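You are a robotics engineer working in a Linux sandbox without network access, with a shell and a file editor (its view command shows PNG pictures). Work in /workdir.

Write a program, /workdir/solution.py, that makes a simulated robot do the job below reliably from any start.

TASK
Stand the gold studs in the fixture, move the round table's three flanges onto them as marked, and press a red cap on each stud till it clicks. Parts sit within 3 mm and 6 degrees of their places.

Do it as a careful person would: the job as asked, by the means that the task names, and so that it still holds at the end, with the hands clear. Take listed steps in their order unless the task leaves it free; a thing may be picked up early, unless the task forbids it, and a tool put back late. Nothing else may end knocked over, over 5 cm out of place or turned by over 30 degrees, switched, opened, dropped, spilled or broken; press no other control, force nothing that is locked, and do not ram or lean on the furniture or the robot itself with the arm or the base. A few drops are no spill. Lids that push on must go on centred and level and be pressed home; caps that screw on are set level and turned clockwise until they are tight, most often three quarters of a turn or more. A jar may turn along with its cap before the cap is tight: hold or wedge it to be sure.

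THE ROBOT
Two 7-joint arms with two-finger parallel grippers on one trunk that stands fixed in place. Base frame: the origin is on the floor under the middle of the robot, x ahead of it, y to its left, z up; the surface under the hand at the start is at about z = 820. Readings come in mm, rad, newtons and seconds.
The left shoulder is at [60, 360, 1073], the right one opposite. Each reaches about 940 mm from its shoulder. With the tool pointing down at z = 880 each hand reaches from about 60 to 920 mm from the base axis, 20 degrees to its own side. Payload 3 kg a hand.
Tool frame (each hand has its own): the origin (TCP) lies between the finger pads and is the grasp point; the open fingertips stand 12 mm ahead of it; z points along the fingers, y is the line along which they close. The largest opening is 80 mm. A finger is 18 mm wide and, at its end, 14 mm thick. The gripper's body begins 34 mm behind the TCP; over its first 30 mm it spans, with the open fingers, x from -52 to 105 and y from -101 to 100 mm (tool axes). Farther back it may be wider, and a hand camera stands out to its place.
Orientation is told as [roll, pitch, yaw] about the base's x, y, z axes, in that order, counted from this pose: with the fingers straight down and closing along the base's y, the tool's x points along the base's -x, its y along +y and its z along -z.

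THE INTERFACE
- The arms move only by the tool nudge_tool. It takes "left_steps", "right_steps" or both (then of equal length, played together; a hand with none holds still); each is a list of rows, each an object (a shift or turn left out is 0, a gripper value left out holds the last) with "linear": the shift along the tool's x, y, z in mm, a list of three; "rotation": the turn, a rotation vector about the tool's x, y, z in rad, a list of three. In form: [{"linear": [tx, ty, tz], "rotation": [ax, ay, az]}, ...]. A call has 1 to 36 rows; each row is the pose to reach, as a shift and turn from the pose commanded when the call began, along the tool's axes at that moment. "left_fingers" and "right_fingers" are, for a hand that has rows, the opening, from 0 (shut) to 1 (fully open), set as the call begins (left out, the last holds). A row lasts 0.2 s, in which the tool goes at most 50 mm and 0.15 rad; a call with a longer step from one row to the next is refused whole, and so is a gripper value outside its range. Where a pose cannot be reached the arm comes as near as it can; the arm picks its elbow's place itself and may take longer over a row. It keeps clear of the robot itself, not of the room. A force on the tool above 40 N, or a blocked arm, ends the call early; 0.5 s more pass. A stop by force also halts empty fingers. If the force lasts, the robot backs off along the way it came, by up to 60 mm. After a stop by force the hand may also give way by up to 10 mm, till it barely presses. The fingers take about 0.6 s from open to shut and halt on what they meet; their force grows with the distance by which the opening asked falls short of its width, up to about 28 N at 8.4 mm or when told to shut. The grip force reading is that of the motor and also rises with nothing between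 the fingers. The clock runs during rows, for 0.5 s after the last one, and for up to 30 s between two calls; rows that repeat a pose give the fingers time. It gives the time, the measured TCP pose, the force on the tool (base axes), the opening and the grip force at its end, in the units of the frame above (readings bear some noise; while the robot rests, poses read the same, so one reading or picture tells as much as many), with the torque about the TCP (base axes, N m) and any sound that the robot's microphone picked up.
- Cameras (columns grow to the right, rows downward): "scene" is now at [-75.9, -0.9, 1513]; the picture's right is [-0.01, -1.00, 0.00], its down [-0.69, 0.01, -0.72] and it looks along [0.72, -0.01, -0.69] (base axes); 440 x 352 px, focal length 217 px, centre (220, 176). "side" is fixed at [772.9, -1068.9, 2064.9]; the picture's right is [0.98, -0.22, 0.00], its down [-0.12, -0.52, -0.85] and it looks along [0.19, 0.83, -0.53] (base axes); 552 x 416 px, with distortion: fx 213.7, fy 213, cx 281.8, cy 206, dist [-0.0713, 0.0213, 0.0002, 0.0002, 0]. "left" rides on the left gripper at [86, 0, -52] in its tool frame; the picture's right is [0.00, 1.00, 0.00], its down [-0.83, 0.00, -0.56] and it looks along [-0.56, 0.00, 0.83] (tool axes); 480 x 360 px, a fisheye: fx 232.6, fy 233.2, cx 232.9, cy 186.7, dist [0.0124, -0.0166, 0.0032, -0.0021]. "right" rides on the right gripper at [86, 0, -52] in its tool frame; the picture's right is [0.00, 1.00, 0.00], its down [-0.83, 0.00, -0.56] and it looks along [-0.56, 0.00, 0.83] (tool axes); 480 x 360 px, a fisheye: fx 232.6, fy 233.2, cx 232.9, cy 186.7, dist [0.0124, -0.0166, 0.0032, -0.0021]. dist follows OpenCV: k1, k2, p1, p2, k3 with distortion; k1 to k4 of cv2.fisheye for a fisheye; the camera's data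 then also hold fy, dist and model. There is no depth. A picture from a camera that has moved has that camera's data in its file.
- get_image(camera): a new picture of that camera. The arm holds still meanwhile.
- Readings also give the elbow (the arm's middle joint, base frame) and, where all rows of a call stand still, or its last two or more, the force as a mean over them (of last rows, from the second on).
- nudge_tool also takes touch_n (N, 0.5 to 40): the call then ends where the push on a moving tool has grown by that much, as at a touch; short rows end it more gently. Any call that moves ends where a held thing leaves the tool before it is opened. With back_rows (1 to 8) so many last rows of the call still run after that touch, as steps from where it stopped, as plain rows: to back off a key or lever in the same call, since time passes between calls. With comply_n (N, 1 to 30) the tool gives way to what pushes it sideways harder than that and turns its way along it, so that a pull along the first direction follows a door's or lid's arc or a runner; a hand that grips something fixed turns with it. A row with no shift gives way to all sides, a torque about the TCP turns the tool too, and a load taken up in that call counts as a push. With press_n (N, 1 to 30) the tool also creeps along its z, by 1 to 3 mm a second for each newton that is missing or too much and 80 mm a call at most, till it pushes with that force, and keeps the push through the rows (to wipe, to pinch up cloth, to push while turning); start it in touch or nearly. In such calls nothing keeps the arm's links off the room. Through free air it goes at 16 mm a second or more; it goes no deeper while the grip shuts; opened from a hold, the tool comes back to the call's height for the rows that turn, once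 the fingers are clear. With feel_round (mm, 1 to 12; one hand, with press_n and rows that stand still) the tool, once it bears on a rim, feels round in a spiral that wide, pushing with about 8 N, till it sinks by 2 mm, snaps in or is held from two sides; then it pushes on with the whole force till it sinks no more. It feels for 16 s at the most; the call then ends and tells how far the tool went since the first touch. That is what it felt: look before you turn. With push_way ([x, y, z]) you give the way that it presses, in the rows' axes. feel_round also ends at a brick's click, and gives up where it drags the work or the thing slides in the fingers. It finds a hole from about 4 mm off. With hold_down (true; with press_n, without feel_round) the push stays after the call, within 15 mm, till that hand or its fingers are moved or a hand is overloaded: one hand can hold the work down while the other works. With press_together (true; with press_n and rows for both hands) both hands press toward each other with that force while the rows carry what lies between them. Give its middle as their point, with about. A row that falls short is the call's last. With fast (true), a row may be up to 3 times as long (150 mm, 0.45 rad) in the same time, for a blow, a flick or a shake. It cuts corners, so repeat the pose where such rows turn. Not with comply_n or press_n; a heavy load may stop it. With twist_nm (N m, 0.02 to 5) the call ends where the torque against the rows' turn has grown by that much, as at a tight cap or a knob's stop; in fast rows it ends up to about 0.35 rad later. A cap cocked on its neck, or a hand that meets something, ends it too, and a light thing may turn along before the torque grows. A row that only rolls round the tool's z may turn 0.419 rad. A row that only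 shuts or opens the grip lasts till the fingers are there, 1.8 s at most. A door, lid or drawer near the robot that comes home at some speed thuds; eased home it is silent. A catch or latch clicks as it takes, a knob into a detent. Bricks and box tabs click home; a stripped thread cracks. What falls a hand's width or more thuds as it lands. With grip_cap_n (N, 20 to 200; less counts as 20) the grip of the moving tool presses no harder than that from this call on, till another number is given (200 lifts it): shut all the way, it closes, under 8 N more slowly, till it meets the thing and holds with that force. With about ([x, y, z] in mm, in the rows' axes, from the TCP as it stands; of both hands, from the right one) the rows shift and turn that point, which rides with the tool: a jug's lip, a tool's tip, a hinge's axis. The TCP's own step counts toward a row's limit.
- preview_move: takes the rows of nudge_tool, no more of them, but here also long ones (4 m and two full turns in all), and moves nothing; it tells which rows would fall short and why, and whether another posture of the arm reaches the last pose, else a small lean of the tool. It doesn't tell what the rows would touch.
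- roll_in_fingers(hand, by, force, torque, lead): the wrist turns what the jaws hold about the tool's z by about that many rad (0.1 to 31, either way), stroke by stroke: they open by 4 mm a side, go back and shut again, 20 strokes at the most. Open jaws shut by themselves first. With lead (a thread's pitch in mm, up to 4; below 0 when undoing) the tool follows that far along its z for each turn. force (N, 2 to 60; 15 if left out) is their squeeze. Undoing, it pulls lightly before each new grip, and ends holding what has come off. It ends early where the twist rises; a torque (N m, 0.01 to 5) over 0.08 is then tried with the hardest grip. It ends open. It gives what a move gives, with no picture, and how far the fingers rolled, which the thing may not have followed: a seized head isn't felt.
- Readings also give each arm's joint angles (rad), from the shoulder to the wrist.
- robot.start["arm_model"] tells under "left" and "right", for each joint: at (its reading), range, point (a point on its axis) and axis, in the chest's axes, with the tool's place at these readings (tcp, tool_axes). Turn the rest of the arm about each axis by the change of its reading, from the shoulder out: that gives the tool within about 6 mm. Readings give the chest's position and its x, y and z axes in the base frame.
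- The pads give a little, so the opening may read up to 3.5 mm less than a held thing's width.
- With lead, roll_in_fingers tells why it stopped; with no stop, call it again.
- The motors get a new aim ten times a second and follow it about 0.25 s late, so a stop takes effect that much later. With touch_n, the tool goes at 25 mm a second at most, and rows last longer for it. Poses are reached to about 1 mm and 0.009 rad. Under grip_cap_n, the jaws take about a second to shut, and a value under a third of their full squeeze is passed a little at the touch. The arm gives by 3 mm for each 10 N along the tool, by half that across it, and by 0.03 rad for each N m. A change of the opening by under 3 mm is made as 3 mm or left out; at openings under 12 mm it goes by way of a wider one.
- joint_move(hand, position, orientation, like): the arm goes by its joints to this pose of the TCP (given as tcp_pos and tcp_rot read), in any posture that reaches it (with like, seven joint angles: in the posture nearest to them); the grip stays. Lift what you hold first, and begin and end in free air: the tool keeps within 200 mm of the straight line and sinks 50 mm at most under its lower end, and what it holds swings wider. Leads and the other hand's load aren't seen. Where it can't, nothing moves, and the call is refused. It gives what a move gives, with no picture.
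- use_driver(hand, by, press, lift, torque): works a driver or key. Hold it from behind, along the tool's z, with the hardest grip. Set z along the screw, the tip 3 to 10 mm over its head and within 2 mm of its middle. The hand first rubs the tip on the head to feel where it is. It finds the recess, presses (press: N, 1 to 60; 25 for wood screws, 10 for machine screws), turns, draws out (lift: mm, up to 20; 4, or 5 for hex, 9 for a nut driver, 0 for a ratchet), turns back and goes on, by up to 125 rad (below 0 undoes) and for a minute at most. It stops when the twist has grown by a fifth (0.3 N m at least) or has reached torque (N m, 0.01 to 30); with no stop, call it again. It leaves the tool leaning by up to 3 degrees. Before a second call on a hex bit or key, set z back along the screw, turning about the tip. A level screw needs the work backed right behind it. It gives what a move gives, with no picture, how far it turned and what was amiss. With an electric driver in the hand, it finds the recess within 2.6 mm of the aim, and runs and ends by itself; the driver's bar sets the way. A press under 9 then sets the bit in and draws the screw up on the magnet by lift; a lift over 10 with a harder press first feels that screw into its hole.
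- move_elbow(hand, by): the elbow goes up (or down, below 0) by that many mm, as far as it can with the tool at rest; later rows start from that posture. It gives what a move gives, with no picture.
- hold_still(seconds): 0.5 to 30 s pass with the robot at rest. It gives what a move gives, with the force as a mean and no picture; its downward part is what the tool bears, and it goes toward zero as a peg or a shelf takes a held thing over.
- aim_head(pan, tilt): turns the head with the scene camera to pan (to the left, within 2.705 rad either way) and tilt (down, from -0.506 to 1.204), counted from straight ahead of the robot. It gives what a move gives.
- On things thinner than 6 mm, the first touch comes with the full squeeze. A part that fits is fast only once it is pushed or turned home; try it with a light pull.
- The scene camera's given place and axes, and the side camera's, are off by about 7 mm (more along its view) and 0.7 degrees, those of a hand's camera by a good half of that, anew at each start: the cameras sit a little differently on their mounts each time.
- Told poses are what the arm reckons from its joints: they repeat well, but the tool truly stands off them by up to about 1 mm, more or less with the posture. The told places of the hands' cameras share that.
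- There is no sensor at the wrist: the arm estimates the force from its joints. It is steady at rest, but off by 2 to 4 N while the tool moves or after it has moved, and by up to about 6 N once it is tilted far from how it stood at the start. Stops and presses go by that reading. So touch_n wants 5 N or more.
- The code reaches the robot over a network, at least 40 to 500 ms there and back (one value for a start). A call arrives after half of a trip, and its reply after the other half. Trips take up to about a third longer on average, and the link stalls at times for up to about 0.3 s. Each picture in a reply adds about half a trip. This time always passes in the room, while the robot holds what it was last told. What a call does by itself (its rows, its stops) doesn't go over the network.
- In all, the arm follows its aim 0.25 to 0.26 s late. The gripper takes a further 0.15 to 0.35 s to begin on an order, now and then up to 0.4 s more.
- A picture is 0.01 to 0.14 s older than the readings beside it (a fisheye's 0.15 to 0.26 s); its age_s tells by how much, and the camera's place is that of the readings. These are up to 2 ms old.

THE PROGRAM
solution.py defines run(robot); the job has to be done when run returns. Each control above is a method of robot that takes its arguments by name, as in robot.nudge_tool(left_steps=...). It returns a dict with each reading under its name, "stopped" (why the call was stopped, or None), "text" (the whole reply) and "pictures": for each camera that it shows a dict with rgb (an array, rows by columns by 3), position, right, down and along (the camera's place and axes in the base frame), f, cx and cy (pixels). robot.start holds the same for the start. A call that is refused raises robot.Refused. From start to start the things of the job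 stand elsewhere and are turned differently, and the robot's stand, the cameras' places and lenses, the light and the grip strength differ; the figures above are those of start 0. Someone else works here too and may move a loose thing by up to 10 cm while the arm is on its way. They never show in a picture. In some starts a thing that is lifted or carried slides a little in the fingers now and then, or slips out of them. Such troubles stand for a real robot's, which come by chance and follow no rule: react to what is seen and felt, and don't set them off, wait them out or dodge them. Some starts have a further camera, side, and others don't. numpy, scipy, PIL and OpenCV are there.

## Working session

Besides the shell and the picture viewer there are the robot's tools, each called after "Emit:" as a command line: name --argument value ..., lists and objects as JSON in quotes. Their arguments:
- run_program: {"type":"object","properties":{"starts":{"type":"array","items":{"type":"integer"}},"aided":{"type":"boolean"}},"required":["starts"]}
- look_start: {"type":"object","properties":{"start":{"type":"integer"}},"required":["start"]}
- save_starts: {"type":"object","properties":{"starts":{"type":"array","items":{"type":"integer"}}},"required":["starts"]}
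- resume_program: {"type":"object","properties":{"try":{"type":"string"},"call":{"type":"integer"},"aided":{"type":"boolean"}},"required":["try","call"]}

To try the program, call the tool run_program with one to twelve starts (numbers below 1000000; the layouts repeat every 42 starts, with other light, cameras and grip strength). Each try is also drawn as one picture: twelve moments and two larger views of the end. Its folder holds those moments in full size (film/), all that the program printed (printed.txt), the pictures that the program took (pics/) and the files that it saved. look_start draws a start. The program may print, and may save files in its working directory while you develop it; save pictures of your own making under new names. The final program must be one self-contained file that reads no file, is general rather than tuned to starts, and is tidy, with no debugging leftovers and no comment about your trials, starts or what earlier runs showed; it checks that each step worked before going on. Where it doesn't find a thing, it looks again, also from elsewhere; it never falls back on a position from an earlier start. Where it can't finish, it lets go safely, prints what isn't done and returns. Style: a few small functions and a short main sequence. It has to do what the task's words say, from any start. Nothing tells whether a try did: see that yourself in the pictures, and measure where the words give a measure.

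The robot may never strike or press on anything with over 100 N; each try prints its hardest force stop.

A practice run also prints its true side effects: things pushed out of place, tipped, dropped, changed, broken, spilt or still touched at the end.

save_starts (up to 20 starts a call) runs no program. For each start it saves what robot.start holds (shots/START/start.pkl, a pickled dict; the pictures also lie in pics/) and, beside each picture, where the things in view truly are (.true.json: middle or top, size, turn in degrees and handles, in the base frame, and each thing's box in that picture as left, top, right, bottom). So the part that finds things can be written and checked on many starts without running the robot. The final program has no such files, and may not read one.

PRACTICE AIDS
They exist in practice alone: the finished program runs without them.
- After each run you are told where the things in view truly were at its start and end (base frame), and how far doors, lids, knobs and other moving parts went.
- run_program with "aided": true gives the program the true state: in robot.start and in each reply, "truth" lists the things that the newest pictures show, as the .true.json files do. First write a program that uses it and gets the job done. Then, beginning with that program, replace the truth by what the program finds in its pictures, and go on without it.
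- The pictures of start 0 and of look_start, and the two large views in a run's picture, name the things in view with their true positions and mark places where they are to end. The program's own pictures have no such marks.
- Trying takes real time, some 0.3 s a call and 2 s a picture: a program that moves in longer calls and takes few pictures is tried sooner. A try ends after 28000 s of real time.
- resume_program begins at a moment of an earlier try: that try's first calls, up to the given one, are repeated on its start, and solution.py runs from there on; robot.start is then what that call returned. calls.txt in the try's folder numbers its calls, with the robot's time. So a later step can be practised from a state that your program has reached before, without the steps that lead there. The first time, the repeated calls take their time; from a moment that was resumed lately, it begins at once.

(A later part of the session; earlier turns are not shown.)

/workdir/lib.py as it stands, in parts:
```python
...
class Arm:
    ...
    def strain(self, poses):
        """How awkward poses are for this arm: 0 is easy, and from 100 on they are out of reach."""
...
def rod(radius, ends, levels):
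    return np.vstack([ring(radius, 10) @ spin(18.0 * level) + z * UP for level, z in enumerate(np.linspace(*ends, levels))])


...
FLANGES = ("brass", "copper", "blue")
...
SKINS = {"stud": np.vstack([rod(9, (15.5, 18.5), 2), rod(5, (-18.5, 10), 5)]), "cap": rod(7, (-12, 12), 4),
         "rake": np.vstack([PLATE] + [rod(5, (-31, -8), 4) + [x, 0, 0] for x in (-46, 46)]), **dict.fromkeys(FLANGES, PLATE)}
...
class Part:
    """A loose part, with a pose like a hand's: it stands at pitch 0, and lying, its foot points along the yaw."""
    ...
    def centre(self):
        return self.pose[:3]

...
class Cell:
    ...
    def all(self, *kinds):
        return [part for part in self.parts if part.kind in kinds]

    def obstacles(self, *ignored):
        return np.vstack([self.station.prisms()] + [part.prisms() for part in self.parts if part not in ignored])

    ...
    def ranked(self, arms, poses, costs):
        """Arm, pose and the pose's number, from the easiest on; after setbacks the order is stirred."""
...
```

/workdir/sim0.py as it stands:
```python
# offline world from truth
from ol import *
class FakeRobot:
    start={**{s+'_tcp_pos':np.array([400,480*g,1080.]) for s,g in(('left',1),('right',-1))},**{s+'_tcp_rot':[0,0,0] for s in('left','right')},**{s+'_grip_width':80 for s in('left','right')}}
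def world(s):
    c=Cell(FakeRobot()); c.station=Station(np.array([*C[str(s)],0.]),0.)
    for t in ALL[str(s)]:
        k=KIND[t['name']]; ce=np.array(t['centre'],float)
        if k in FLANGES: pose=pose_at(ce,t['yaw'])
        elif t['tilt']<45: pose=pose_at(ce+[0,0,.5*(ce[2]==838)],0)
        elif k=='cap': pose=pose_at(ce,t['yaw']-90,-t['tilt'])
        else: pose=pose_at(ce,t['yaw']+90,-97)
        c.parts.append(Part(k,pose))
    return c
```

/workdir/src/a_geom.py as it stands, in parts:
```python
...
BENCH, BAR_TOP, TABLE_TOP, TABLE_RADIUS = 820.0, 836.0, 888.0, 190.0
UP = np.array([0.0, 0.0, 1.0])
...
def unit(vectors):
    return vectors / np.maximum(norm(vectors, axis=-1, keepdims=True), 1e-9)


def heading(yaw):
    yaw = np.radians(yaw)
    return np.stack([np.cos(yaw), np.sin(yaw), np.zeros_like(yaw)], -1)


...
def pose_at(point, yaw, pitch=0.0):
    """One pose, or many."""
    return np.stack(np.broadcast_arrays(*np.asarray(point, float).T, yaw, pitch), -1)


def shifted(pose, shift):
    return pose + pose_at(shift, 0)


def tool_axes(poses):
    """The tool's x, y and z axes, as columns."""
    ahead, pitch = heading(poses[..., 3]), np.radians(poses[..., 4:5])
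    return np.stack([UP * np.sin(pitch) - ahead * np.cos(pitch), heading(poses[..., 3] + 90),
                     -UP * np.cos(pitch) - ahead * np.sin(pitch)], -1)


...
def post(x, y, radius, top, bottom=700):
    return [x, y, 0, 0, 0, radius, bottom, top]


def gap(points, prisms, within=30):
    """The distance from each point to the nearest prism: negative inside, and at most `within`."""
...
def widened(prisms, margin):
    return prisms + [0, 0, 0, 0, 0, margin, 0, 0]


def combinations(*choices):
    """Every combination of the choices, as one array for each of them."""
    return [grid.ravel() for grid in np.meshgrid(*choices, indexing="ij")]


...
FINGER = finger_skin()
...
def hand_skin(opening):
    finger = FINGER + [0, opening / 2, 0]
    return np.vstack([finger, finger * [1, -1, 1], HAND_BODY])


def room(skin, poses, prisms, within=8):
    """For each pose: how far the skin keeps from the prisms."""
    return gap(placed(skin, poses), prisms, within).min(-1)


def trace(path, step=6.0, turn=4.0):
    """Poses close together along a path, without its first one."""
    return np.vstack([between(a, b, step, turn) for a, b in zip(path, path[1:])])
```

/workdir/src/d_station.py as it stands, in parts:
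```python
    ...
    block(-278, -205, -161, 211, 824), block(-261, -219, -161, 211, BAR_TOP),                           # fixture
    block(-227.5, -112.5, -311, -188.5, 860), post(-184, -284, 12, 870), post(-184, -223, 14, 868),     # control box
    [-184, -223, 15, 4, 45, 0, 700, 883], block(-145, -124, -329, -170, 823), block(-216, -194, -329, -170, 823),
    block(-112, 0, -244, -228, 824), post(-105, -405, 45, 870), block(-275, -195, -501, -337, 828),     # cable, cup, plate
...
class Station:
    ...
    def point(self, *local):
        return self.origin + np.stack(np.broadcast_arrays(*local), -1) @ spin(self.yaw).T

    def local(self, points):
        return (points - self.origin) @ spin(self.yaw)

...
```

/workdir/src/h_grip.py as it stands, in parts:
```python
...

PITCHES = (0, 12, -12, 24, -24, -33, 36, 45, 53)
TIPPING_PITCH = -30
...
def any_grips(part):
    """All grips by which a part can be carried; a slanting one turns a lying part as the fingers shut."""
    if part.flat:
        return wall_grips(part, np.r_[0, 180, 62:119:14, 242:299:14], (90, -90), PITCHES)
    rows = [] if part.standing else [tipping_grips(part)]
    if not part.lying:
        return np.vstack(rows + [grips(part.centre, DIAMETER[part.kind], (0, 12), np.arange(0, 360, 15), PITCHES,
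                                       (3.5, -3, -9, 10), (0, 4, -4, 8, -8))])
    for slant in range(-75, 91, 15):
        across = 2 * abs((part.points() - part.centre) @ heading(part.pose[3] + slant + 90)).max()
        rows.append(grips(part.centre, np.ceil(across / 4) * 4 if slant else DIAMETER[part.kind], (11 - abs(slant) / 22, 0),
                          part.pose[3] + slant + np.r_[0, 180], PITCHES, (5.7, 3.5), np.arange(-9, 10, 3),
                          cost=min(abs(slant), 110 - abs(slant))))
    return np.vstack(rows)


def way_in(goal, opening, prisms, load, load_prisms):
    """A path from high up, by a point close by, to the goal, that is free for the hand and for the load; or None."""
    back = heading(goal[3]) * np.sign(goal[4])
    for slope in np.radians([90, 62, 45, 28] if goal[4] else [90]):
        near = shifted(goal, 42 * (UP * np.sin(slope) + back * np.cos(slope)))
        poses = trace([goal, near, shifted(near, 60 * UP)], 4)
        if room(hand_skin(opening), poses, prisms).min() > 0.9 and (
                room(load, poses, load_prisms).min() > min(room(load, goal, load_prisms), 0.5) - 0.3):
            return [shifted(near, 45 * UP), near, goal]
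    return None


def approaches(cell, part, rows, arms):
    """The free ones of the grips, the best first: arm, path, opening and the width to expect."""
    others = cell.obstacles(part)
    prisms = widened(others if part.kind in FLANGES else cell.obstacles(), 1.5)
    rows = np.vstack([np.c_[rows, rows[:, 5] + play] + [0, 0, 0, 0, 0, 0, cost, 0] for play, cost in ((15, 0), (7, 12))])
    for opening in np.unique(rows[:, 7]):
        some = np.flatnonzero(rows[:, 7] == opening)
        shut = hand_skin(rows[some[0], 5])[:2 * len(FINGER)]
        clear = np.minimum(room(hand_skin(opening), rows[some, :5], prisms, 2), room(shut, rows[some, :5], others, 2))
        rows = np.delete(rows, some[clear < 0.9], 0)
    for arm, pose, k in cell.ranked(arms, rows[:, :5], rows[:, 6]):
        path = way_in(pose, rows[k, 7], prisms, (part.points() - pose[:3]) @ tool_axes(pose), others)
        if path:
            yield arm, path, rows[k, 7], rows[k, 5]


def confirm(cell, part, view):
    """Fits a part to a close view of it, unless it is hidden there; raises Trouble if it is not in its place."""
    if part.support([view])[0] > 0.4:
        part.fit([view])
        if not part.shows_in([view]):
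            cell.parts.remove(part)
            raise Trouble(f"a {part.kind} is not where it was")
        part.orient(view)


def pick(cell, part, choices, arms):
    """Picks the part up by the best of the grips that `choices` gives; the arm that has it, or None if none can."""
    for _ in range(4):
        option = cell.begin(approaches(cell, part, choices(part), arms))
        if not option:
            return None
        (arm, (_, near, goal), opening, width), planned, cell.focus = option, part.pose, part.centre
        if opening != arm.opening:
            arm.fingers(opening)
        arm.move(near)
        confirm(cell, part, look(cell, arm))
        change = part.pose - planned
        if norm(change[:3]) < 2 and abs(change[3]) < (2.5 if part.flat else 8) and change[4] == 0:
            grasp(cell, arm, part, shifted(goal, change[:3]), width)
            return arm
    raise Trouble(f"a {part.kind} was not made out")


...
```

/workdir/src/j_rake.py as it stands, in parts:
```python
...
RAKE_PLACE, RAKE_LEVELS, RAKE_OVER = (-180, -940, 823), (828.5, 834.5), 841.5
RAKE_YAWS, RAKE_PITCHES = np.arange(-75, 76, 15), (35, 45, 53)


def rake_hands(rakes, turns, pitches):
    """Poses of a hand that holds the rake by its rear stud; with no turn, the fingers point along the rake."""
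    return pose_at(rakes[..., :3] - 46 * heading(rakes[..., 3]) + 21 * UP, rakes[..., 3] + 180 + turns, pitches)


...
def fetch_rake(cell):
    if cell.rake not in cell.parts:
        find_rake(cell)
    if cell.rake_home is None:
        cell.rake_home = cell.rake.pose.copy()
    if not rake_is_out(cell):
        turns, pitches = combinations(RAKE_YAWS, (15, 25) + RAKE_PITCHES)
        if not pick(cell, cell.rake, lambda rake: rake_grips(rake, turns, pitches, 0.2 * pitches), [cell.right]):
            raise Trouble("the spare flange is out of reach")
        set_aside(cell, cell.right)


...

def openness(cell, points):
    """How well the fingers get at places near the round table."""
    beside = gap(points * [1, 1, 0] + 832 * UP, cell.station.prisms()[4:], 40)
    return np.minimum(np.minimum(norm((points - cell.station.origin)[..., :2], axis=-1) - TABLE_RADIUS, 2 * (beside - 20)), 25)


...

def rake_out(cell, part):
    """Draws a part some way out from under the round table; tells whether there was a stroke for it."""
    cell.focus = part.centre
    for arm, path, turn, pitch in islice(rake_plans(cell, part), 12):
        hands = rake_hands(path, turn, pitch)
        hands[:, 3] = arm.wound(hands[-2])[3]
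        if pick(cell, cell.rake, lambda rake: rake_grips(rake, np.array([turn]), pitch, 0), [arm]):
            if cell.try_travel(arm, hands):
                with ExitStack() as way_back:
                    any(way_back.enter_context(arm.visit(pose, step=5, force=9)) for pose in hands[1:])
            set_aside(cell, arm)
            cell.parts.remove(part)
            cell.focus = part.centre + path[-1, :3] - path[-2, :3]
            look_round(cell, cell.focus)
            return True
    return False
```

```bash
cd /workdir
python - <<'E'
p='/workdir/src/a_geom.py'; s=open(p).read()
s=s.replace('''def trace(path''','''def clear(skin, poses, prisms, margin=1.0):
    """Which of the poses keep the skin farther than the margin from the prisms."""
    free = np.ones(len(poses), bool)
    for some in (skin[::29], skin[3::6], skin):
        if free.any():
            free[free] = room(some, poses[free], prisms, margin + 1) > margin
    return free


def trace(path''')
open(p,'w').write(s)
p='/workdir/src/d_station.py'; s=open(p).read()
s=s.replace("post(-184, -284, 12, 870)","post(-184, -284, 13, 871)").replace("[-184, -223, 15, 4, 45, 0, 700, 883]","[-184, -223, 16, 4.5, 45, 0, 700, 883]")
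open(p,'w').write(s)
p='/workdir/src/h_grip.py'; s=open(p).read()
s=s.replace("PITCHES = (0, 12, -12, 24, -24, -33, 36, 45, 53)","PITCHES = (0, 6, 12, -12, 17, 22, -24, -33, 30, 38, 45, 53)")
s=s.replace("np.arange(0, 360, 15), PITCHES,","np.arange(0, 360, 10), PITCHES,").replace("for slant in range(-75, 91, 15):","for slant in np.arange(-82.5, 91, 7.5):").replace("PITCHES, (5.7, 3.5), np","PITCHES, (5.7, 4.3, 3), np")
s=s.replace("np.ceil(across / 4) * 4 if slant","np.ceil(across / 2) * 2 if slant")
a=s.index('def way_in'); b=s.index('def confirm')
s=s[:a]+'''def way_in(goal, opening, prisms, load, load_prisms):
    """A path from high up, by a point close by, to the goal, that is free for the hand and for the load; or None."""
    back, least = heading(goal[3]) * np.sign(goal[4]), min(room(load, goal, load_prisms), 0.5) - 0.3
    for slope in np.radians([90, 78, 62, 45, 28] if goal[4] else [90]):
        near = shifted(goal, 42 * (UP * np.sin(slope) + back * np.cos(slope)))
        poses = trace([goal, near, shifted(near, 60 * UP)], 4)
        if clear(hand_skin(opening), poses, prisms, 0.9).all() and clear(load, poses, load_prisms, least).all():
            return [shifted(near, 45 * UP), near, goal]
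    return None


def approaches(cell, part, rows, arms, margin):
    """The grips that keep the margin to all sides, the best first: arm, path, opening and the width to expect."""
    others = cell.obstacles(part)
    prisms = widened(others if part.kind in FLANGES else cell.obstacles(), margin - 0.9)
    rows = np.vstack([np.c_[rows[:, :6], rows[:, 6] + cost, rows[:, 5] + play] for play, cost in ((15, 0), (3 + 2 * margin, 12))])
    for width, opening in np.unique(rows[:, [5, 7]], axis=0):
        some = np.flatnonzero((rows[:, 5] == width) & (rows[:, 7] == opening))
        free = clear(hand_skin(opening), rows[some, :5], prisms, 0.9)
        free[free] = clear(hand_skin(width)[:2 * len(FINGER)], rows[some[free], :5], others, 0.9)
        rows = np.delete(rows, some[~free], 0)
    rows = rows[np.argsort(rows[:, 6])[:4000]]
    rows[:, 6] += 20 * ~clear(hand_skin(20), rows[:, :5], widened(others[1:], margin + 3), 0.9)
    for arm, pose, k in cell.ranked(arms, rows[:, :5], rows[:, 6])[:300]:
        path = way_in(pose, rows[k, 7], prisms, (part.points() - pose[:3]) @ tool_axes(pose), others)
        if path:
            yield arm, path, rows[k, 7], rows[k, 5]


'''+s[b:]
s=s.replace("def pick(cell, part, choices, arms):","def pick(cell, part, choices, arms, margin=2.4):").replace("approaches(cell, part, choices(part), arms))","approaches(cell, part, choices(part), arms, margin))")
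open(p,'w').write(s)
p='/workdir/src/j_rake.py'; s=open(p).read()
a=s.index('def openness'); b=s.index('def rake_out')
s=s[:a]+'''def remoteness(cell, points):
    """How far places are from one where the hand gets at a part; a push that is barred counts as a long way."""
    goals, points = cell.station.point(*np.array(EASY_PLACES).T, 822.5), (points * [1, 1, 0] + 822.5 * UP)[:, None]
    ways, lengths, prisms = unit(goals - points), norm(goals - points, axis=-1), cell.station.prisms()[1:]
    ahead = gap(points + np.linspace(0.1, 1, 10)[:, None, None, None] * (goals - points), prisms, 6).min(0) < 5
    behind = gap(points - 30 * ways + 10 * UP, prisms, 16) < 15
    under = np.maximum(TABLE_RADIUS - norm((points[:, 0] - cell.station.origin)[:, :2], axis=1), 0)
    return (np.maximum(lengths - 5, 0) + (lengths > 10) * (150 * ahead + 90 * behind)).min(1) + under


def strokes(cell, part):
    """Straight pushes with the rake's edge that bring a part nearer to the hand, the best first: first pose and shift."""
    prisms = cell.obstacles(part, cell.rake)
    way, edge, mirror, lean, level = combinations(np.arange(0, 360, 10), range(len(RAKE_EDGES)), (1, -1), (0, -12, 12, -24, 24), RAKE_LEVELS)
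    x, y, normal, doubt = (np.array(RAKE_EDGES)[edge] * np.c_[mirror ** 2, mirror, mirror, mirror ** 2]).T
    facing, yaw = heading(way + lean), way + lean - normal
    slack = 4.5 + ((part.centre - part.points()) @ facing.T).max(0)
    rakes = pose_at(part.centre - slack[:, None] * facing - x[:, None] * heading(yaw) - y[:, None] * heading(yaw + 90), yaw)
    rakes[:, 2] = level
    k, foot, found = np.flatnonzero(level - 2 < part.points()[:, 2].max()), part.points()[part.points()[:, 2] < part.centre[2]] + UP, []
    for length in range(0, 150, 8):
        moves = max(length - 5, 0) * heading(np.arange(0, 360, 10))
        gains = remoteness(cell, part.centre[None]) - remoteness(cell, part.centre + moves)
        passable = gap(foot + moves[:, None], prisms, 4).min(1) > min(gap(foot, prisms).min(), 0.5) - 0.3
        k = k[passable[way[k] // 10]]
        k = k[clear(RAKE_SKIN, shifted(rakes[k], length * heading(way[k])), widened(prisms[1:], 2))]
        gain = gains[way[k] // 10]
        cost = (doubt[k] + 0.5 * abs(lean[k]) + 3 * (level[k] - RAKE_LEVELS[0])) * (0.5 + length / 60) + 0.15 * length - gain
        found.append(np.c_[cost, k, length * heading(way[k])][gain > 8])
    found = np.vstack(found)
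    found[:, 0] += cell.chance.normal(0, 3 * cell.setbacks, len(found))
    return [(int(k), rakes[int(k)], np.array(shift)) for _, k, *shift in found[np.argsort(found[:, 0])]]


def rake_ways(rake, prisms):
    """Ways for the rake to its first pose: down from above, level in under the round table, and down again."""
    lifted = pose_at([*rake[:2], RAKE_OVER], rake[3])
    for length, early, way in product((0, 30, 60, 95, 130), (0, 16), heading(np.arange(0, 360, 20))):
        path = [shifted(lifted, length * way + 90 * UP), shifted(lifted, length * way), shifted(lifted, early * way), rake]
        if early <= length and (length or way[0] == 1) and clear(RAKE_SKIN, trace(path, 6), prisms).all():
            yield np.array(path)


def rake_plans(cell, part):
    """The strokes that a hand can make, the best first: arm, the rake's path, and the grip's turn and pitch."""
    turns, pitches = combinations(np.arange(-180, 180, 15), RAKE_PITCHES)
    hand, prisms, alone = hand_skin(10), widened(cell.obstacles(cell.rake)[1:], 2), Part("rake", pose_at([0, 0, 823], 0))
    usable = np.flatnonzero(clear(hand_skin(25), rake_hands(alone.pose, turns, pitches), alone.prisms(), 1.5))
    fitting, ways = {}, {}
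    for key, rake, shift in strokes(cell, part):
        holds = fitting.get(key, usable)
        for share in (0, 1, 0.5, 0.25, 0.75)[key in fitting:]:
            holds = holds[clear(hand, rake_hands(shifted(rake, share * shift), turns[holds], pitches[holds]), prisms)]
            fitting.setdefault(key, holds)
        costs = 0.2 * pitches[holds] + 10 * (abs(np.sin(np.radians(turns[holds]))) < 0.4)
        for arm, _, k in cell.ranked(cell.arms, rake_hands(rake, turns[holds], pitches[holds]), costs)[:6]:
            turn, pitch = turns[holds[k]], pitches[holds[k]]
            if key not in ways:
                ways[key] = list(islice(rake_ways(rake, prisms), 30))
            for path in ways[key]:
                hands = rake_hands(trace(path, 5), turn, pitch)
                if arm.strain(hands).max() < 85 and clear(hand, hands, prisms).all():
                    yield arm, np.vstack([path, shifted(rake, shift)]), turn, pitch
                    break
            else:
                fitting[key] = fitting[key][fitting[key] != holds[k]]


'''+s[b:]
s=s.replace('''RAKE_YAWS, RAKE_PITCHES = np.arange(-75, 76, 15), (35, 45, 53)
''','''RAKE_YAWS, RAKE_PITCHES = np.arange(-180, 180, 15), (0, 18, 35, 45, 53)
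RAKE_SKIN = np.vstack([SKINS["rake"], rod(10, (-24, -58), 5) - [46, 0, 0]])
RAKE_EDGES = [      # a point on the edge, the angle of its normal, and how unsure a push with it is
    (34.7, 21.2, 61, 0), (42.6, 16.8, 61, 3), (26.8, 25.6, 61, 3), (49.6, 13, 61, 10), (57.3, 6.5, 30, 22), (59, 0, 0, 26),
    (0, 35.5, 90, 12), (-34.7, 21.2, 119, 0), (-26.8, 25.6, 119, 3)]
EASY_PLACES = [(-191, y) for y in range(-60, 61, 30)] + [
    (-186, -95), (-178, -125), (-48, -208), (-20, -208), (-55, -265), (-70, -305), (-135, -350), (-186, 95), (-178, 125)]
''').replace("(15, 25) + RAKE_PITCHES","RAKE_PITCHES")
open(p,'w').write(s)
E
python build.py
cat > t_grasp.py <<'E'
from sim0 import *
import sys
def graspable(c,p,m): return next(approaches(c,p,any_grips(p),c.arms,m),None)
def name(c,p): return '%s%s(%d,%d)'%(p.kind,'L'*int(p.lying),*c.station.local(p.centre)[:2])
for s in [int(a) for a in sys.argv[1].split(',')] if ',' in sys.argv[1] else range(int(sys.argv[1]),42,2):
    c=world(s); t=time.time(); out=[]; c.rake=Part('rake',pose_at([0,0,823],0)); n=0
    for p in c.all('stud','cap'):
        x,y,_=c.station.local(p.centre)
        if y<-460 or x<-240: c.parts.remove(p)
    while c.all('stud','cap') and n<9:
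        left=sorted(c.all('stud','cap'),key=lambda p:-norm(c.station.local(p.centre)[:2])); done=False
        for m in (2.4,1.4,'rake',0.3):
            for p in left:
                if m=='rake':
                    t1=time.time(); o=next(rake_plans(c,p),None)
                    if o:
                        d=o[1][-1,:3]-o[1][-2,:3]; a=name(c,p); p.pose=shifted(p.pose,d-5*unit(d)); n+=1
                        out.append('R %s->%s %s t%d p%d z%d %.0fs'%(a,name(c,p),o[0].side[0],o[2],o[3],o[1][-1,2],time.time()-t1)); done=True; break
                    out.append('noR %s %.0fs'%(name(c,p),time.time()-t1))
                elif norm(c.station.local(p.centre)[:2])>170 and graspable(c,p,m):
                    c.parts.remove(p); done=True
                    if m<2: out.append('m%.1f %s'%(m,name(c,p)))
            if done: break
        if not done: break
    print(s,'%.0fs'%(time.time()-t),' ; '.join(out),'| LEFT' if c.all('stud','cap') else '',*[name(c,p) for p in c.all('stud','cap')],flush=True)
E
export OMP_NUM_THREADS=1 OPENBLAS_NUM_THREADS=1; timeout 560 python t_grasp.py 0 > /tmp/h0 2>&1 & timeout 560 python t_grasp.py 1 > /tmp/h1 2>&1; wait; sort -n /tmp/h0 /tmp/h1
```

```text
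0 2s m1.4 capL(-89,-185) ; noR capL(-212,-168) 0s ; m0.3 capL(-212,-168) 
1 2s  
2 1s R capL(-83,-229)->capL(-71,-196) l t-90 p18 z828 0s ; noR stud(-146,-46) 0s | LEFT stud(-146,-46)
3 3s noR capL(-160,-50) 0s ; noR stud(-102,-90) 0s | LEFT capL(-160,-50) stud(-102,-90)
4 2s noR capL(-95,-276) 0s ; noR stud(-144,-24) 0s ; m0.3 capL(-95,-276) ; noR stud(-144,-24) 0s | LEFT stud(-144,-24)
5 1s  
6 1s noR capL(-123,-92) 0s | LEFT capL(-123,-92)
7 2s noR stud(-95,-99) 0s | LEFT stud(-95,-99)
8 1s noR stud(-101,-93) 0s | LEFT stud(-101,-93)
9 3s noR stud(-157,-9) 0s | LEFT stud(-157,-9)
10 4s noR studL(-187,-157) 0s ; noR capL(-84,-179) 0s ; m0.3 capL(-84,-179) ; noR studL(-187,-157) 0s | LEFT studL(-187,-157)
11 3s  
12 4s R capL(-90,-254)->capL(-83,-288) l t-105 p18 z828 1s ; noR capL(-138,-106) 0s ; noR stud(-97,-141) 0s ; noR capL(-169,18) 0s | LEFT stud(-97,-141) capL(-138,-106) capL(-169,18)
13 0s  
14 3s noR capL(-97,-293) 0s ; noR studL(-88,-266) 1s ; noR capL(-163,-176) 0s ; noR stud(-125,-74) 0s | LEFT stud(-125,-74) capL(-163,-176) capL(-97,-293) studL(-88,-266)
15 5s noR stud(-91,-148) 1s | LEFT stud(-91,-148)
16 4s R capL(-93,-223)->capL(-93,-180) r t-105 p18 z828 1s ; noR capL(-93,-180) 0s ; noR stud(-129,-77) 0s | LEFT stud(-129,-77) capL(-93,-180)
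17 3s R studL(-94,-215)->studL(-87,-180) r t75 p0 z828 0s ; noR studL(-87,-180) 0s ; noR capL(-117,-142) 0s ; m0.3 studL(-87,-180) ; noR capL(-117,-142) 0s | LEFT capL(-117,-142)
18 4s R studL(-93,-212)->studL(-93,-177) r t-105 p18 z828 0s ; noR stud(-138,-87) 0s | LEFT stud(-138,-87)
19 4s noR capL(-129,-134) 0s ; noR stud(-108,-69) 0s | LEFT capL(-129,-134) stud(-108,-69)
20 1s noR capL(-133,-119) 0s | LEFT capL(-133,-119)
21 1s noR stud(-132,-82) 0s ; noR stud(-124,-32) 0s | LEFT stud(-132,-82) stud(-124,-32)
22 2s noR capL(-92,-248) 0s ; noR stud(-174,-76) 0s | LEFT stud(-174,-76) capL(-92,-248)
23 2s noR stud(-160,-35) 0s | LEFT stud(-160,-35)
24 3s R studL(-93,-217)->studL(-86,-182) r t45 p0 z828 0s ; noR studL(-86,-182) 0s ; noR stud(-133,-68) 0s ; m0.3 studL(-86,-182) ; noR stud(-133,-68) 0s | LEFT stud(-133,-68)
25 4s R studL(-100,-215)->studL(-100,-172) r t90 p0 z828 0s ; R studL(-100,-172)->studL(-89,-173) r t75 p18 z828 1s 
26 6s noR capL(-131,-139) 0s ; noR capL(-150,-66) 0s ; m0.3 capL(-131,-139) ; noR capL(-150,-66) 0s | LEFT capL(-150,-66)
27 3s noR capL(-91,-274) 1s ; noR stud(-147,-59) 0s | LEFT stud(-147,-59) capL(-91,-274)
28 3s  
29 2s  
30 4s noR stud(-115,-113) 0s ; noR stud(-110,-56) 0s | LEFT stud(-115,-113) stud(-110,-56)
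31 7s m1.4 studL(-165,-324) ; R capL(-85,-198)->capL(-85,-187) r t-105 p35 z828 1s ; noR capL(-85,-187) 0s ; noR capL(-150,-114) 0s ; noR stud(-105,-122) 0s ; m0.3 capL(-85,-187) ; noR capL(-150,-114) 0s ; noR stud(-105,-122) 0s | LEFT stud(-105,-122) capL(-150,-114)
32 3s  
33 3s m1.4 capL(-94,-279) ; m1.4 capL(-180,-156) 
34 1s  
35 1s noR capL(-118,-114) 0s | LEFT capL(-118,-114)
36 2s m1.4 studL(-89,-267) ; noR capL(-140,-52) 0s | LEFT capL(-140,-52)
37 3s m1.4 studL(-79,-274) 
38 2s R capL(-88,-212)->capL(-74,-188) r t-105 p35 z834 1s ; noR capL(-74,-188) 0s ; noR stud(-121,-89) 0s ; m0.3 capL(-74,-188) ; noR stud(-121,-89) 0s | LEFT stud(-121,-89)
39 2s noR stud(-152,-92) 0s | LEFT stud(-152,-92)
40 1s noR capL(-122,-121) 0s ; noR stud(-87,-121) 0s ; noR stud(-115,-38) 0s | LEFT stud(-87,-121) capL(-122,-121) stud(-115,-38)
41 2s noR capL(-145,-98) 0s ; noR stud(-89,-107) 0s | LEFT capL(-145,-98) stud(-89,-107)
```

```bash
cd /workdir && ls && wc -l src/*.py
```

```text
all_truth.json
ba.py
base.py
build.py
cam.py
centres.json
dev.py
lib.py
mont.py
mount0.pkl
mounts.pkl
off.py
ol.py
orth.py
pics
runs
shots
sim0.py
solution.py
src
st.py
start0
t1.py
t_ba.py
t_cal.py
t_det.py
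t_fine.py
t_grasp.py
t_map.py
t_sheet.py
t_spot.py
t_stats.py
t_survey.py
t_x.py
up.py
v
wire.py
  161 src/a_geom.py
  118 src/b_arm.py
  121 src/c_view.py
  113 src/d_station.py
  180 src/e_parts.py
   78 src/f_cell.py
  129 src/g_look.py
  129 src/h_grip.py
   83 src/i_put.py
  155 src/j_rake.py
 1267 total
```

```bash
cd /workdir && cat src/a_geom.py src/b_arm.py
```

```text
"""Studded flanges: stand the studs in the fixture, lay the flanges on them, cap the studs.

Lengths are in mm, angles in degrees. A hand's pose is [x, y, z, yaw, pitch]: at pitch 0 the fingers point down
and the hand's camera looks along the yaw; a positive pitch lifts the camera. The fingers always close level.
"""
from contextlib import ExitStack, contextmanager
from itertools import islice, product

import cv2
import numpy as np
from numpy.linalg import norm
from scipy.spatial.transform import Rotation

BENCH, BAR_TOP, TABLE_TOP, TABLE_RADIUS = 820.0, 836.0, 888.0, 190.0
UP = np.array([0.0, 0.0, 1.0])
CAMERA = np.array([86.4, 0.0, -51.65])
CAMERA_AXES = np.array([[0, 1, 0], [-0.8268, 0, -0.5625], [-0.5625, 0, 0.8268]])


class Trouble(Exception):
    """A step has not worked."""


# ---------------------------------------------------------------- geometry

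def wrap(angle):
    return (angle + 180) % 360 - 180


def unit(vectors):
    return vectors / np.maximum(norm(vectors, axis=-1, keepdims=True), 1e-9)


def heading(yaw):
    yaw = np.radians(yaw)
    return np.stack([np.cos(yaw), np.sin(yaw), np.zeros_like(yaw)], -1)


def bearing(vector):
    return np.degrees(np.arctan2(vector[..., 1], vector[..., 0]))


def spin(yaw):
    return np.stack([heading(yaw), heading(yaw + 90), UP], -1)


def pose_at(point, yaw, pitch=0.0):
    """One pose, or many."""
    return np.stack(np.broadcast_arrays(*np.asarray(point, float).T, yaw, pitch), -1)


def shifted(pose, shift):
    return pose + pose_at(shift, 0)


def tool_axes(poses):
    """The tool's x, y and z axes, as columns."""
    ahead, pitch = heading(poses[..., 3]), np.radians(poses[..., 4:5])
    return np.stack([UP * np.sin(pitch) - ahead * np.cos(pitch), heading(poses[..., 3] + 90),
                     -UP * np.cos(pitch) - ahead * np.sin(pitch)], -1)


def placed(points, poses):
    """Points that ride with the tool, in the base frame, for one pose or many."""
    return points @ np.swapaxes(tool_axes(poses), -1, -2) + poses[..., None, :3]


def between(start, end, step, turn):
    """Evenly spaced poses after start, up to end."""
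    count = max(norm(end[:3] - start[:3]) / step, norm(end[3:] - start[3:]) / turn, 1)
    return np.linspace(start, end, int(np.ceil(count)) + 1)[1:]


def block(x0, x1, y0, y1, top, bottom=700):
    """An upright prism: middle x and y, half sizes, yaw, rounding, bottom, top."""
    return [(x0 + x1) / 2, (y0 + y1) / 2, (x1 - x0) / 2, (y1 - y0) / 2, 0, 0, bottom, top]


def post(x, y, radius, top, bottom=700):
    return [x, y, 0, 0, 0, radius, bottom, top]


def gap(points, prisms, within=30):
    """The distance from each point to the nearest prism: negative inside, and at most `within`."""
    shape, points = points.shape[:-1], points.reshape(-1, 3).astype(np.float32)
    nearest = np.full(len(points), within, np.float32)
    x, y, z = np.ascontiguousarray(points.T)
    low, high = points.min(0) - within, points.max(0) + within
    for px, py, hx, hy, yaw, radius, bottom, top in np.asarray(prisms, np.float32):
        cos, sin = np.cos(np.radians(yaw)), np.sin(np.radians(yaw))
        wide, deep = abs(cos) * hx + abs(sin) * hy + radius, abs(sin) * hx + abs(cos) * hy + radius
        if top < low[2] or px + wide < low[0] or px - wide > high[0] or py + deep < low[1] or py - deep > high[1]:
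            continue
        near = np.flatnonzero((z < top + within) & (abs(x - px) < wide + within) & (abs(y - py) < deep + within))
        dx, dy = x[near] - px, y[near] - py
        u, v = abs(dx * cos + dy * sin) - hx, abs(dy * cos - dx * sin) - hy
        side = np.hypot(np.maximum(u, 0), np.maximum(v, 0)) + np.minimum(np.maximum(u, v), 0) - radius
        over = np.maximum(bottom - z[near], z[near] - top)
        distance = np.hypot(np.maximum(side, 0), np.maximum(over, 0)) + np.minimum(np.maximum(side, over), 0)
        nearest[near] = np.minimum(nearest[near], distance)
    return nearest.reshape(shape)


def widened(prisms, margin):
    return prisms + [0, 0, 0, 0, 0, margin, 0, 0]


def combinations(*choices):
    """Every combination of the choices, as one array for each of them."""
    return [grid.ravel() for grid in np.meshgrid(*choices, indexing="ij")]


def box_skin(xs, ys, zs, spacing):
    """Points all over a box."""
    grid = np.array(list(product(*(np.linspace(a, b, int(np.ceil((b - a) / spacing)) + 1) for a, b in (xs, ys, zs)))))
    return grid[((grid == grid.min(0)) | (grid == grid.max(0))).any(1)]


def ring(radius, count=24):
    return radius * heading(np.arange(count) * 360 / count)


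def finger_skin():
    """The finger on the +y side, with the hand shut."""
    slices = []
    for z in (12.5, 8, 3, -3, -8, -13, -18, -23, -29):
        half = np.interp(-z, [3, 29], [9, 10.5])
        slices.append(box_skin((-half, half), (0, np.interp(-z, [3, 23], [14, 25])), (z, z), 6.5))
    return np.vstack(slices)


FINGER = finger_skin()
HAND_BODY = np.vstack([
    box_skin((-21, 21), (-101, 101), (-34, -34), 8.5), box_skin((-23, 23), (-102, 102), (-44, -44), 12),
    *(box_skin((x, x), (-102, 102), (-100, -55), 15) for x in (-29, 29)), box_skin((-52, -30), (-14, 14), (-75, -45.5), 11),
    box_skin((30, 70), (-12, 12), (-80, -58), 14), box_skin((76, 106), (-16, 16), (-85, -48), 12.5),
    ring(48) - 110 * UP, ring(55) - 150 * UP])


def hand_skin(opening):
    finger = FINGER + [0, opening / 2, 0]
    return np.vstack([finger, finger * [1, -1, 1], HAND_BODY])


def room(skin, poses, prisms, within=8):
    """For each pose: how far the skin keeps from the prisms."""
    return gap(placed(skin, poses), prisms, within).min(-1)


def clear(skin, poses, prisms, margin=1.0):
    """Which of the poses keep the skin farther than the margin from the prisms."""
    free = np.ones(len(poses), bool)
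    for some in (skin[::29], skin[3::6], skin):
        if free.any():
            free[free] = room(some, poses[free], prisms, margin + 1) > margin
    return free


def trace(path, step=6.0, turn=4.0):
    """Poses close together along a path, without its first one."""
    return np.vstack([between(a, b, step, turn) for a, b in zip(path, path[1:])])


# ---------------------------------------------------------------- arms

class Arm:
    """One arm with its hand and camera."""

    def __init__(self, robot, side):
        self.robot, self.side, self.sign = robot, side, 1 if side == "left" else -1
        self.shoulder = np.array([60.0, 360.0 * self.sign, 1073.0])
        self.rest = pose_at([400, 480 * self.sign, 1080], 0)
        self.mount, self.bias = np.zeros(6), np.zeros(3)
        self.opening, self.held, self.grip = 80.0, None, None
        self.note(robot.start, self.rest)

    @property
    def parked(self):
        return norm(self.pose - self.rest) < 10

    def note(self, reply, expected):
        """Takes the readings; the yaw is counted on, so that it tells how far the wrist is wound."""
        self.axes = Rotation.from_euler("xyz", reply[self.side + "_tcp_rot"]).as_matrix() * [-1, 1, -1]
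        yaw = expected[3] + wrap(bearing(self.axes[:, 1]) - 90 - expected[3])
        pitch = np.degrees(np.arctan2(self.axes[2, 0], -self.axes[2, 2]))
        self.pose = pose_at(reply[self.side + "_tcp_pos"] + self.bias, yaw, pitch)
        self.width = reply[self.side + "_grip_width"]
        return reply

    def rows(self, poses):
        turns = Rotation.from_matrix(self.axes.T @ tool_axes(poses)).as_rotvec()
        for before, turn in zip(turns, turns[1:]):
            if norm(turn - before) > np.pi:
                turn -= 2 * np.pi * unit(turn)
        shifts = (poses[:, :3] - self.pose[:3]) @ self.axes
        return {self.side + "_steps": [{"linear": s.tolist(), "rotation": t.tolist()} for s, t in zip(shifts, turns)]}

    def nudge(self, poses, **options):
        reply = self.robot.nudge_tool(**self.rows(poses), **options)
        return self.note(reply, (self.pose + poses[-1]) / 2)

    def move(self, goal, step=40.0):
        """Goes straight to the goal; raises Trouble if it is stopped, falls short or loses what it holds."""
        while True:
            poses = between(self.pose, goal, step, 7.5)
            aim = poses[:22][-1]
            stopped = self.nudge(poses[:22])["stopped"]
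            if stopped or norm(self.pose[:3] - aim[:3]) > 6 or norm(self.pose[3:] - aim[3:]) > 3:
                raise Trouble(f"the {self.side} hand did not get there ({stopped or 'out of reach'})")
            if self.held and self.width < 4:
                raise Trouble(f"a {self.held.kind} has slipped out")
            if len(poses) <= 22:
                return

    def feel(self, goal, step=4.0, force=7):
        """Goes slowly toward the goal; tells whether it touched something on the way."""
        step = max(step, norm(goal[:3] - self.pose[:3]) / 35)
        return bool(self.nudge(between(self.pose, goal, step, 3), touch_n=force)["stopped"])

    @contextmanager
    def visit(self, goal, **options):
        """Feels its way to the goal, and in the end comes back the same way, whatever has happened."""
        start = self.pose
        try:
            yield self.feel(goal, **options)
        finally:
            for _ in range(2):
                if not self.nudge(between(self.pose, start, 12, 5))["stopped"]:
                    break

    def press(self, force, rows=4, **options):
        return self.nudge(np.tile(self.pose, (rows, 1)), press_n=force, **options)

    def fingers(self, opening):
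        self.opening = opening
        self.nudge(self.pose[None], **{self.side + "_fingers": opening / 80})

    def look(self):
        self.note(self.robot.hold_still(seconds=0.5), self.pose)
        return View(self.robot.get_image(camera=self.side)["pictures"][self.side], self)

    def can_follow(self, path):
        try:
            return "every row is in reach" in self.robot.preview_move(**self.rows(trace([self.pose, *path], 200, 25)))["text"]
        except self.robot.Refused:
            return False

    def wound(self, poses):
        """The same poses, with each yaw counted from the middle of the wrist's range."""
        middle = bearing(poses[..., :3] - self.shoulder) - 45 * self.sign
        return pose_at(poses[..., :3], middle + wrap(poses[..., 3] - middle), poses[..., 4])

    def strain(self, poses):
        """How awkward poses are for this arm: 0 is easy, and from 100 on they are out of reach."""
        tool = tool_axes(poses)[..., 2]
        hub = poses[..., :3] - 207 * tool - self.shoulder
        outward = heading(bearing(hub))
        forward = np.sum(tool * outward, -1)
        wrist = hub - 88 * unit(outward - tool * forward[..., None])
        reach = norm(wrist, axis=-1)
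        forearm = np.arcsin(wrist[..., 2] / reach) - np.arccos(np.minimum((reach ** 2 + 47624) / (785.6 * reach), 1))
        bend = np.degrees(forearm - np.arctan2(tool[..., 2], forward)) - 12
        twist = wrap(self.sign * (poses[..., 3] - bearing(hub)) + 45)
        return (np.maximum(reach - 670, 0) * 2 + np.maximum(340 - reach, 0) + np.maximum(15 - bend, 0) * 2
                + np.maximum(abs(twist) - 130, 0) * 3)

    def take(self, part):
        """Notes how the part sits in the hand."""
        self.held, self.grip = part, pose_at((part.pose[:3] - self.pose[:3]) @ self.axes, *(part.pose[3:] - self.pose[3:]))

    def carried(self, poses):
        """The held part's poses for poses of the hand."""
        return pose_at(placed(self.grip[None, :3], poses)[..., 0, :], *(poses[..., 3:] + self.grip[3:]).T)

    def load(self):
        """Points on what the hand holds, in the tool's frame."""
        if not self.held:
            return np.zeros((0, 3))
        return (placed(SKINS[self.held.kind], self.carried(self.pose)) - self.pose[:3]) @ tool_axes(self.pose)
```

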